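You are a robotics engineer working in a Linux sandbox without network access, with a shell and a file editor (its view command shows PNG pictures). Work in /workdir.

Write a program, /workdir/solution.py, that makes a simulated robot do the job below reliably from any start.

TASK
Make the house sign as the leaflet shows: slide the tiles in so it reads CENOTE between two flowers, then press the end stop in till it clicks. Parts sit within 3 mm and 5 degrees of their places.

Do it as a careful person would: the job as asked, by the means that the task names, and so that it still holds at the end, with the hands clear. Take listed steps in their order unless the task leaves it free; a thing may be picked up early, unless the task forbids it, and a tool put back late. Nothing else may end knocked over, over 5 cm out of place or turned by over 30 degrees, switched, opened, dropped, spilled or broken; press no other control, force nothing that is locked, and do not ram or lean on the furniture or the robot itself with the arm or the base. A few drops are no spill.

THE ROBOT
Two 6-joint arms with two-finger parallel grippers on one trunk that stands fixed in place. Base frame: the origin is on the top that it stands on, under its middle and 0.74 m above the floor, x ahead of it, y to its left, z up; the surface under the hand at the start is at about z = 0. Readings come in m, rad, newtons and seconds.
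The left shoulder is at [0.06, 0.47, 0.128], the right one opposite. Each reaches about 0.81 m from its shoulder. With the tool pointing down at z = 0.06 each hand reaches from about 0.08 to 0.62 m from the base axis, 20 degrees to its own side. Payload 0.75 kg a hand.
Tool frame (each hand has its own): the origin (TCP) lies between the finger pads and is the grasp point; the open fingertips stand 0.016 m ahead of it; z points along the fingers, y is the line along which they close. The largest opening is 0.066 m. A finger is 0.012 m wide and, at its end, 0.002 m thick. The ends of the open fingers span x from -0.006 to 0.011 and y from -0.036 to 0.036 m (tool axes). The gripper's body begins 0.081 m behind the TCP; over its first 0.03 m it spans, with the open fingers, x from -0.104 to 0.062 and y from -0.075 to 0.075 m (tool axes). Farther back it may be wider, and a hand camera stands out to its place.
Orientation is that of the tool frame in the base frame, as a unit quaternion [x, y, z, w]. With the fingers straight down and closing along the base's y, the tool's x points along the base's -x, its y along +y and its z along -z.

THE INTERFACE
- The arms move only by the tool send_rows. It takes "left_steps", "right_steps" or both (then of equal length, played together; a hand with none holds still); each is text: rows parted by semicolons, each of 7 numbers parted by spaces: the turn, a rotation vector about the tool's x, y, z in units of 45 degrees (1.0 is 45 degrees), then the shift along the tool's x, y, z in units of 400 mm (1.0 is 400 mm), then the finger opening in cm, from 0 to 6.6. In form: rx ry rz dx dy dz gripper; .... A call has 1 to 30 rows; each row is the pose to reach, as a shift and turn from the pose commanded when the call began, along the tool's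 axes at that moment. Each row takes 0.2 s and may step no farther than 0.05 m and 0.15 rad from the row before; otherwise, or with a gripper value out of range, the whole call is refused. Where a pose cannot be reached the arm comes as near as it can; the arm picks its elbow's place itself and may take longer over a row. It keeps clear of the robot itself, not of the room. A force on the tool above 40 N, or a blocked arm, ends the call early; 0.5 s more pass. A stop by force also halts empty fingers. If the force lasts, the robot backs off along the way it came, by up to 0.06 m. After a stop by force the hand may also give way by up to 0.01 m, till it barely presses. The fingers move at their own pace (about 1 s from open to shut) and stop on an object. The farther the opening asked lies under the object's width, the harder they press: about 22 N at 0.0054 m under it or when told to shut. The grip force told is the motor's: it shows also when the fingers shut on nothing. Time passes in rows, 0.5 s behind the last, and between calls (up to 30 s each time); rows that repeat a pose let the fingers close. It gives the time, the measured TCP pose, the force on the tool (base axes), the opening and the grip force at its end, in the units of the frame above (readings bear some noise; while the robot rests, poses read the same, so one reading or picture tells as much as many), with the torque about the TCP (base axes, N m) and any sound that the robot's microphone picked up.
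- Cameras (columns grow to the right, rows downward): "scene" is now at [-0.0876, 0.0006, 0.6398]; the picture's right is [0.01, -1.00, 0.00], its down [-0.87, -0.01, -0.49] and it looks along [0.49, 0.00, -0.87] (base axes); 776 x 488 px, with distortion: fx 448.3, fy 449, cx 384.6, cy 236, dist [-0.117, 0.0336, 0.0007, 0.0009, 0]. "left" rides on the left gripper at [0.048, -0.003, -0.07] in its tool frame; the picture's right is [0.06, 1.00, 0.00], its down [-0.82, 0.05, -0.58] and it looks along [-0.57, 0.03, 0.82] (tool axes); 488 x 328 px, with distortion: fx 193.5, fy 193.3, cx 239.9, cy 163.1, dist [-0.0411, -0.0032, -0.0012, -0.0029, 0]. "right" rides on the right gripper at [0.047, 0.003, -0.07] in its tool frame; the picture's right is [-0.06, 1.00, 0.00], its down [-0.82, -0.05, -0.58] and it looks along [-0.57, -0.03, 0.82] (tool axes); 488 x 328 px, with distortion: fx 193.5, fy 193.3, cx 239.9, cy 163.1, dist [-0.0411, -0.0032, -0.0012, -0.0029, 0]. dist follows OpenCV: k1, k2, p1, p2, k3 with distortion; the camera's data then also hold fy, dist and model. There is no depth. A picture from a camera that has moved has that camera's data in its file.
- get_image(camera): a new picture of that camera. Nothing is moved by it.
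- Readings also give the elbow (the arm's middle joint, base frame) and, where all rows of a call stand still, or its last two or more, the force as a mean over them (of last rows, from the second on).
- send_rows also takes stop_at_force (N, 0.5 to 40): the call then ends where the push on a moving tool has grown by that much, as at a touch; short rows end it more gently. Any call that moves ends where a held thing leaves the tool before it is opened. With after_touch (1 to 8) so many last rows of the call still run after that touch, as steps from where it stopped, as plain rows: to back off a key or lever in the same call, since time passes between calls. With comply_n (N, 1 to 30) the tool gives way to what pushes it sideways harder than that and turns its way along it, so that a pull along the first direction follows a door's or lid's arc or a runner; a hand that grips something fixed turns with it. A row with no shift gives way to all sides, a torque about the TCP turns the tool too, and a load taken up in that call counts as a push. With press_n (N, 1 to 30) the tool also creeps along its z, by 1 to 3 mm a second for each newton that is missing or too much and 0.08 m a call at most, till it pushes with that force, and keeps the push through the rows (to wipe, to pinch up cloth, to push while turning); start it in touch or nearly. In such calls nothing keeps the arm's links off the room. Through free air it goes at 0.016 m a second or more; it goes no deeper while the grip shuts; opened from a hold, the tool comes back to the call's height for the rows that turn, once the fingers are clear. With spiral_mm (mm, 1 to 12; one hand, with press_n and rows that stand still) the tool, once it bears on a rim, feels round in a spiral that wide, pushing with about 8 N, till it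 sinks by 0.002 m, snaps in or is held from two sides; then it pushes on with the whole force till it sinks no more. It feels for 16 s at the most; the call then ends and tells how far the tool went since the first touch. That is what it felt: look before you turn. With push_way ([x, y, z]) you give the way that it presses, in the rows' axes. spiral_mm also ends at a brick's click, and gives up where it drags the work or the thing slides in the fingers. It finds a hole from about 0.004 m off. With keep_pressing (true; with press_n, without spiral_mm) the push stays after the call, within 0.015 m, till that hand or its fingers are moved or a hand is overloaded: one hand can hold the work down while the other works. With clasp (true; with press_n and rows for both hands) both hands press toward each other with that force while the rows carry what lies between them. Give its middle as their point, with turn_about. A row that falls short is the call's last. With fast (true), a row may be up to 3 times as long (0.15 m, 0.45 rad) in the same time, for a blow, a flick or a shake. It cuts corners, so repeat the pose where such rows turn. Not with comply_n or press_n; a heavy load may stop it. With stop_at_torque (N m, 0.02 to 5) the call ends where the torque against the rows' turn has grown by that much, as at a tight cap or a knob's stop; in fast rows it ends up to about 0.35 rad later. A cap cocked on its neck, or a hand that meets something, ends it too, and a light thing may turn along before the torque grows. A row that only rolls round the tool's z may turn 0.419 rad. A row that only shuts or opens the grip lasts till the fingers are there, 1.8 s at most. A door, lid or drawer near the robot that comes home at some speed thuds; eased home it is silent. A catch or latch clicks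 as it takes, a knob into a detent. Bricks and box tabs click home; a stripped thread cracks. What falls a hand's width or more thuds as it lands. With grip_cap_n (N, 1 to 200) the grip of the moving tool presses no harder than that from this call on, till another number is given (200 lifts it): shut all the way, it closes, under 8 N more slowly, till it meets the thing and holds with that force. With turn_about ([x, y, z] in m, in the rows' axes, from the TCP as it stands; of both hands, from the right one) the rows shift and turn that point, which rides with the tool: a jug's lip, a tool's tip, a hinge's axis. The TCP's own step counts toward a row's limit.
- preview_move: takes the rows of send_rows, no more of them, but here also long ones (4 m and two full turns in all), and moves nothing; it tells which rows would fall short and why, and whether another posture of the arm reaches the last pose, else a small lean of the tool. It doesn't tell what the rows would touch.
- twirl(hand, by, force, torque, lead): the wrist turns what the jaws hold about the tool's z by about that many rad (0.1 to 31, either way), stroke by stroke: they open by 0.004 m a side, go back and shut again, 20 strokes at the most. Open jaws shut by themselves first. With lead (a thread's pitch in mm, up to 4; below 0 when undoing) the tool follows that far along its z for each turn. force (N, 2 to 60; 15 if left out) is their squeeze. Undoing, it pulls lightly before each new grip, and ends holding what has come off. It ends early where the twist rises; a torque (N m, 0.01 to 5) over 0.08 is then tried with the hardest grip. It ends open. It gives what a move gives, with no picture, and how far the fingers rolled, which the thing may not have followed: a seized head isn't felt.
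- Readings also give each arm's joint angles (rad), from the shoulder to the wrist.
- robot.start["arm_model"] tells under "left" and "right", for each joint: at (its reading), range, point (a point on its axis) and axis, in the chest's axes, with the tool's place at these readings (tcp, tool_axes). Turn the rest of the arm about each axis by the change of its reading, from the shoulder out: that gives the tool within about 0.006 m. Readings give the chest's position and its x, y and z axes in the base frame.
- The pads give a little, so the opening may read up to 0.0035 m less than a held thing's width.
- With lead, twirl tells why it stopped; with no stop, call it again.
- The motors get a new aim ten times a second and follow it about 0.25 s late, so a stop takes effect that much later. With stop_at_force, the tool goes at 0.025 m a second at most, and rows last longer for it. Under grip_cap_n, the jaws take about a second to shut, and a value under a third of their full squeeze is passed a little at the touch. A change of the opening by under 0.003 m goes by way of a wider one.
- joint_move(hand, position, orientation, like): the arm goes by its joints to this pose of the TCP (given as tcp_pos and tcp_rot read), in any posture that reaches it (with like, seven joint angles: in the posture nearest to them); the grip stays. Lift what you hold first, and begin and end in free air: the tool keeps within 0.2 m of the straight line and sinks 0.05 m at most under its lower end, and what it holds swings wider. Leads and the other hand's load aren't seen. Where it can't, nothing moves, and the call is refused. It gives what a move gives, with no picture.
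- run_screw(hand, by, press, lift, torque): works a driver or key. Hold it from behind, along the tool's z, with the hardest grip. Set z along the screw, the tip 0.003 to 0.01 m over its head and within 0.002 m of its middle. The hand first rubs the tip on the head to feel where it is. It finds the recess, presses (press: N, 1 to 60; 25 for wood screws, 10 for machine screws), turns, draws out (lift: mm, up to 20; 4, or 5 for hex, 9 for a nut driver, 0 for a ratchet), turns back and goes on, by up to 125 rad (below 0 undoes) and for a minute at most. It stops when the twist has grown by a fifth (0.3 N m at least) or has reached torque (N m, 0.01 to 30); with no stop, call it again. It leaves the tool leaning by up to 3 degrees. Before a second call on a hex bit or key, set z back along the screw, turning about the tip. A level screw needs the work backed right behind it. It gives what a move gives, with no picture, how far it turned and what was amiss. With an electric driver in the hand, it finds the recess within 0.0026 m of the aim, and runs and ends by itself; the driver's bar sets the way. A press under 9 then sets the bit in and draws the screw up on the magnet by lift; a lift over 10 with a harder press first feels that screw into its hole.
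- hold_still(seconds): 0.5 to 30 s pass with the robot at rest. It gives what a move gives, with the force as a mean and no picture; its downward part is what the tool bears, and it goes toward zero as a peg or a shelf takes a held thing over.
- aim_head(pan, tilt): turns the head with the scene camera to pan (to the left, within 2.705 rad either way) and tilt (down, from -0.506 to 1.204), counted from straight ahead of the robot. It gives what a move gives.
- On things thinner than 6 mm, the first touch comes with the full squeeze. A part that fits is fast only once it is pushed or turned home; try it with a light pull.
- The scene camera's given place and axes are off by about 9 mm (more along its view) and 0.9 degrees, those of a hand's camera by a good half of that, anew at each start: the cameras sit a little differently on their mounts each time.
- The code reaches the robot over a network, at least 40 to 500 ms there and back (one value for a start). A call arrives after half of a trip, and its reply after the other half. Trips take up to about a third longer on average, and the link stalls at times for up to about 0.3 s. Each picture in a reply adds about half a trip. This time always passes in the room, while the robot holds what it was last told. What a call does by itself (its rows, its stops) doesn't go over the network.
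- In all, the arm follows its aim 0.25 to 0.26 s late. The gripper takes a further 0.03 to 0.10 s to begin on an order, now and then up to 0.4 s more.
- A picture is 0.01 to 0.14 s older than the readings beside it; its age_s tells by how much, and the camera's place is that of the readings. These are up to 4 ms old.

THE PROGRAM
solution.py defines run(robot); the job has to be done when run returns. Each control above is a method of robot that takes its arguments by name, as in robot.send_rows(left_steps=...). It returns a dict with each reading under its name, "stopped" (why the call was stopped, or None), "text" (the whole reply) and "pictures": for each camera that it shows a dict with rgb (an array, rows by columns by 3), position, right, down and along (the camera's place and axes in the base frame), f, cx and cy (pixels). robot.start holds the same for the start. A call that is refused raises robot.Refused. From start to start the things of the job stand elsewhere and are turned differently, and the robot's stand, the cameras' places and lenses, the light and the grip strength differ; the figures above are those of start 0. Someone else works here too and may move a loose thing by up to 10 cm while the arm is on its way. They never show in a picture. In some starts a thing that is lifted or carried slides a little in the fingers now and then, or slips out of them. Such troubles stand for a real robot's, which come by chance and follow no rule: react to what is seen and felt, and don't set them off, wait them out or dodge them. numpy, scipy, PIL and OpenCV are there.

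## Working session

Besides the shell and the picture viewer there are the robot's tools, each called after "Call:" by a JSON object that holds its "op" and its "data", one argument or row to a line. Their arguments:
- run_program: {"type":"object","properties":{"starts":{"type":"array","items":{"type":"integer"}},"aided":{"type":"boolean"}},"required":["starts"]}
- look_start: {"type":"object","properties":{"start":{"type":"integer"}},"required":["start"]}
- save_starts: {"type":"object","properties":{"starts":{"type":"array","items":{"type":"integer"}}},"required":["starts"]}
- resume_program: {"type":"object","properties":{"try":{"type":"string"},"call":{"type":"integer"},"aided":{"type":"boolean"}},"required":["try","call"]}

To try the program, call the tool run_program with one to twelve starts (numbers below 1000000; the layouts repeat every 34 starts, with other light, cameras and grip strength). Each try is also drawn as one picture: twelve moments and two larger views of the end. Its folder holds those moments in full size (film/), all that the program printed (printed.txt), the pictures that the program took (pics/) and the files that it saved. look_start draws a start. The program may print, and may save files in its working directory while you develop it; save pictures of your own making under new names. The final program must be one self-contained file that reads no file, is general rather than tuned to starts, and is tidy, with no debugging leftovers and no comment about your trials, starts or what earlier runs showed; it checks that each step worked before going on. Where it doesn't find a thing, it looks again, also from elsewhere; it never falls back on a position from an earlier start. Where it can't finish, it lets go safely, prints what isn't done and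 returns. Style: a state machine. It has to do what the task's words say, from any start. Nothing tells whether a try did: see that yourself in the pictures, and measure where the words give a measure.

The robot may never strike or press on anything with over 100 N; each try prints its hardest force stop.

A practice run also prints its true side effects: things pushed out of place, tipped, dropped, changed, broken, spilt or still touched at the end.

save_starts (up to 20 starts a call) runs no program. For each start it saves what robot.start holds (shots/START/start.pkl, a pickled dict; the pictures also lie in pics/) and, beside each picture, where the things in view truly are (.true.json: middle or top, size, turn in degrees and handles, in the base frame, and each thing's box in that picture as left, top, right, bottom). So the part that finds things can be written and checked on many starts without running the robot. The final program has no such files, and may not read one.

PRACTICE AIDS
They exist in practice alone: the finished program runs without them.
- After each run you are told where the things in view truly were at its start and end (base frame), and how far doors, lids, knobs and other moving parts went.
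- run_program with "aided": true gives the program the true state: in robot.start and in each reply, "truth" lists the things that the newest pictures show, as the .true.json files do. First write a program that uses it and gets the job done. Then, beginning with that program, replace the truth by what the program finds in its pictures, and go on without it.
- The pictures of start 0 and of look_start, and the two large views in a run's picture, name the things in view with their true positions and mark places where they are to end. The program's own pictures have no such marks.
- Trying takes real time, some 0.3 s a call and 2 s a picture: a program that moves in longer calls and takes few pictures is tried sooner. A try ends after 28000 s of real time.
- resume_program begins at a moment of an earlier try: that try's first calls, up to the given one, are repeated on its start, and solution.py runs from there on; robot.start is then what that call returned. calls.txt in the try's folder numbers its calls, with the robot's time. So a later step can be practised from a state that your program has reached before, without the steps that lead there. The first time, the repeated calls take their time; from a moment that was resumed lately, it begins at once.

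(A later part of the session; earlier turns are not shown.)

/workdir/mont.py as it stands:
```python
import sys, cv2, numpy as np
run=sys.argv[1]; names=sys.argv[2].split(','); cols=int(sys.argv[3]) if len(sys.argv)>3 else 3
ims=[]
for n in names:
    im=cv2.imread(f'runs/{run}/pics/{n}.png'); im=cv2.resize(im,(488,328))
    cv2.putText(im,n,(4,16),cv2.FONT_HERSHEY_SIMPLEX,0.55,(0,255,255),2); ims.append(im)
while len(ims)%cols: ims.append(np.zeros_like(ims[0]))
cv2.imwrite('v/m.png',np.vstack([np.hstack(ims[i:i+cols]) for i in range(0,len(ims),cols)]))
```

```bash
cd /workdir && ls runs/039_start92911/pics | grep png | tail -32 | tr '\n' ' '; sed -n 269,335p runs/039_start92911/calls.txt | tr '\n' ';'; python3 mont.py 039_start92911 150_scene,260_scene,285_scene,287_right,311_scene,313_right 3; for r in runs/039_*; do echo "== $r"; cat $r/printed.txt | cut -c1-170; done
```

```text
228_right.png 236_right.png 242_right.png 246_left.png 260_scene.png 262_right.png 285_scene.png 287_right.png 311_scene.png 313_right.png 328_right.png 330_right.png 336_right.png 343_right.png 346_right.png 354_right.png 356_right.png 362_right.png 369_right.png 372_right.png 380_right.png 383_right.png 391_right.png 397_right.png 409_right.png 411_scene.png 413_right.png 415_right.png 424_right.png 427_right.png 429_right.png 441_right.png 269 630.1 s send_rows;270 635.8 s send_rows;271 636.2 s get_image;272 658.8 s send_rows;273 659.2 s get_image;274 661.5 s send_rows;275 663.4 s send_rows;276 665.3 s send_rows;277 667.2 s send_rows;278 669.1 s send_rows;279 671.0 s send_rows;280 672.6 s send_rows;281 673.7 s send_rows;282 675.0 s send_rows;283 677.0 s send_rows;284 678.1 s send_rows;285 679.4 s send_rows;286 684.9 s send_rows;287 685.2 s get_image;288 687.6 s send_rows;289 687.9 s get_image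;290 690.2 s send_rows;291 692.2 s send_rows;292 694.3 s send_rows;293 695.4 s send_rows;294 697.6 s send_rows;295 697.9 s get_image;296 700.2 s send_rows;297 702.7 s send_rows;298 705.2 s send_rows;299 707.7 s send_rows;300 710.6 s send_rows;301 711.0 s get_image;302 717.3 s send_rows;303 719.6 s send_rows;304 720.0 s get_image;305 722.3 s send_rows;306 724.2 s send_rows;307 726.1 s send_rows;308 727.9 s send_rows;309 729.6 s send_rows;310 730.9 s send_rows;311 735.1 s send_rows;312 735.4 s get_image;313 737.8 s send_rows;314 738.2 s get_image;315 740.1 s send_rows;316 741.8 s send_rows;317 744.1 s send_rows;318 746.3 s send_rows;319 746.6 s get_image;320 749.0 s send_rows;321 751.5 s send_rows;322 753.2 s send_rows;323 755.7 s send_rows;324 758.2 s send_rows;325 761.1 s send_rows;326 761.5 s get_image;327 767.9 s send_rows;328 769.8 s send_rows;329 770.2 s get_image;330 772.5 s send_rows;331 774.5 s send_rows;332 776.3 s send_rows;333 778.2 s send_rows;334 780.1 s send_rows;335 781.4 s send_rows;== runs/039_start81680
Done: the sign reads CENOTE between two flowers and the end stop has clicked home.
== runs/039_start82701
lay_tile: stopped in row 12 (right hand): the held thing left the tool; the commanded pose is now the measured one
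Done: the sign reads CENOTE between two flowers and the end stop has clicked home.
== runs/039_start83722
Done: the sign reads CENOTE between two flowers and the end stop has clicked home.
== runs/039_start84743
lay_tile: stopped in row 16 (right hand): the held thing left the tool; the commanded pose is now the measured one
lay_tile: the tile does not lie flat in the mouth
lay_tile: the tile does not lie flat in the mouth
lay_tile: the tile does not lie flat in the mouth
lay_tile: the tile does not lie flat in the mouth
Done: the sign reads CENOTE between two flowers and the end stop has clicked home.
== runs/039_start85764
Done: the sign reads CENOTE between two flowers and the end stop has clicked home.
== runs/039_start86785
insert_stop: stopped in row 8 (right hand): the held thing left the tool; the commanded pose is now the measured one
Done: the sign reads CENOTE between two flowers and the end stop has clicked home.
== runs/039_start87806
lay_tile: stopped in row 9 (left hand): the held thing left the tool; the commanded pose is now the measured one
Done: the sign reads CENOTE between two flowers and the end stop has clicked home.
== runs/039_start88827
lay_tile: the tile does not lie flat in the mouth
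Done: the sign reads CENOTE between two flowers and the end stop has clicked home.
== runs/039_start89848
Done: the sign reads CENOTE between two flowers and the end stop has clicked home.
== runs/039_start90869
lay_tile: stopped in row 26 (right hand): the held thing left the tool; the commanded pose is now the measured one
fetch_tile: tile N is not where it was
Done: the sign reads CENOTE between two flowers and the end stop has clicked home.
== runs/039_start91890
fetch_tile: the fingers do not hold the part
Done: the sign reads CENOTE between two flowers and the end stop has clicked home.
== runs/039_start92911
pass_tile: stopped in row 9 (left hand): the held thing left the tool; the commanded pose is now the measured one
pass_tile: stopped in row 17 (left hand): the held thing left the tool; the commanded pose is now the measured one
lay_tile: stopped in row 6 (right hand): the force on the tool passed its limit at 40 N (the readings are from after the stop); the commanded pose is now the measured one
Done: the sign reads CENOTE between two flowers and the end stop has clicked home.
```

View /workdir/v/m.png

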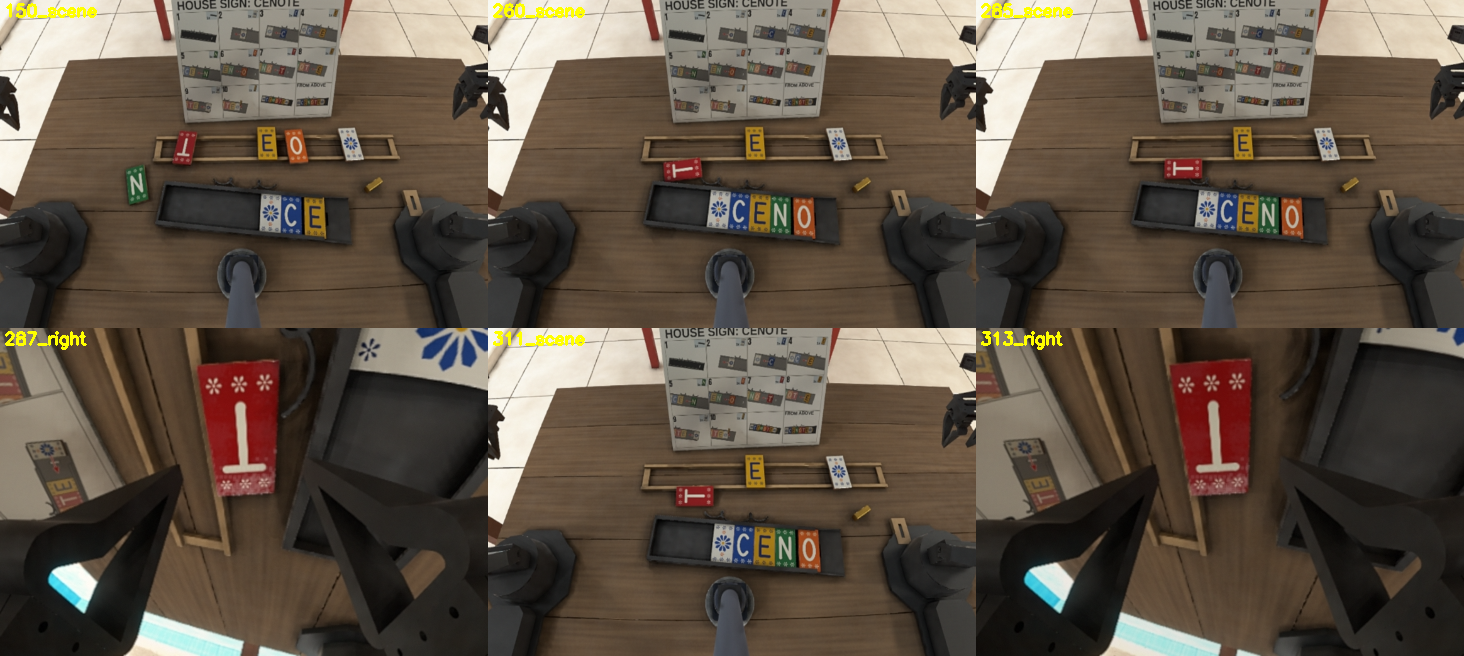

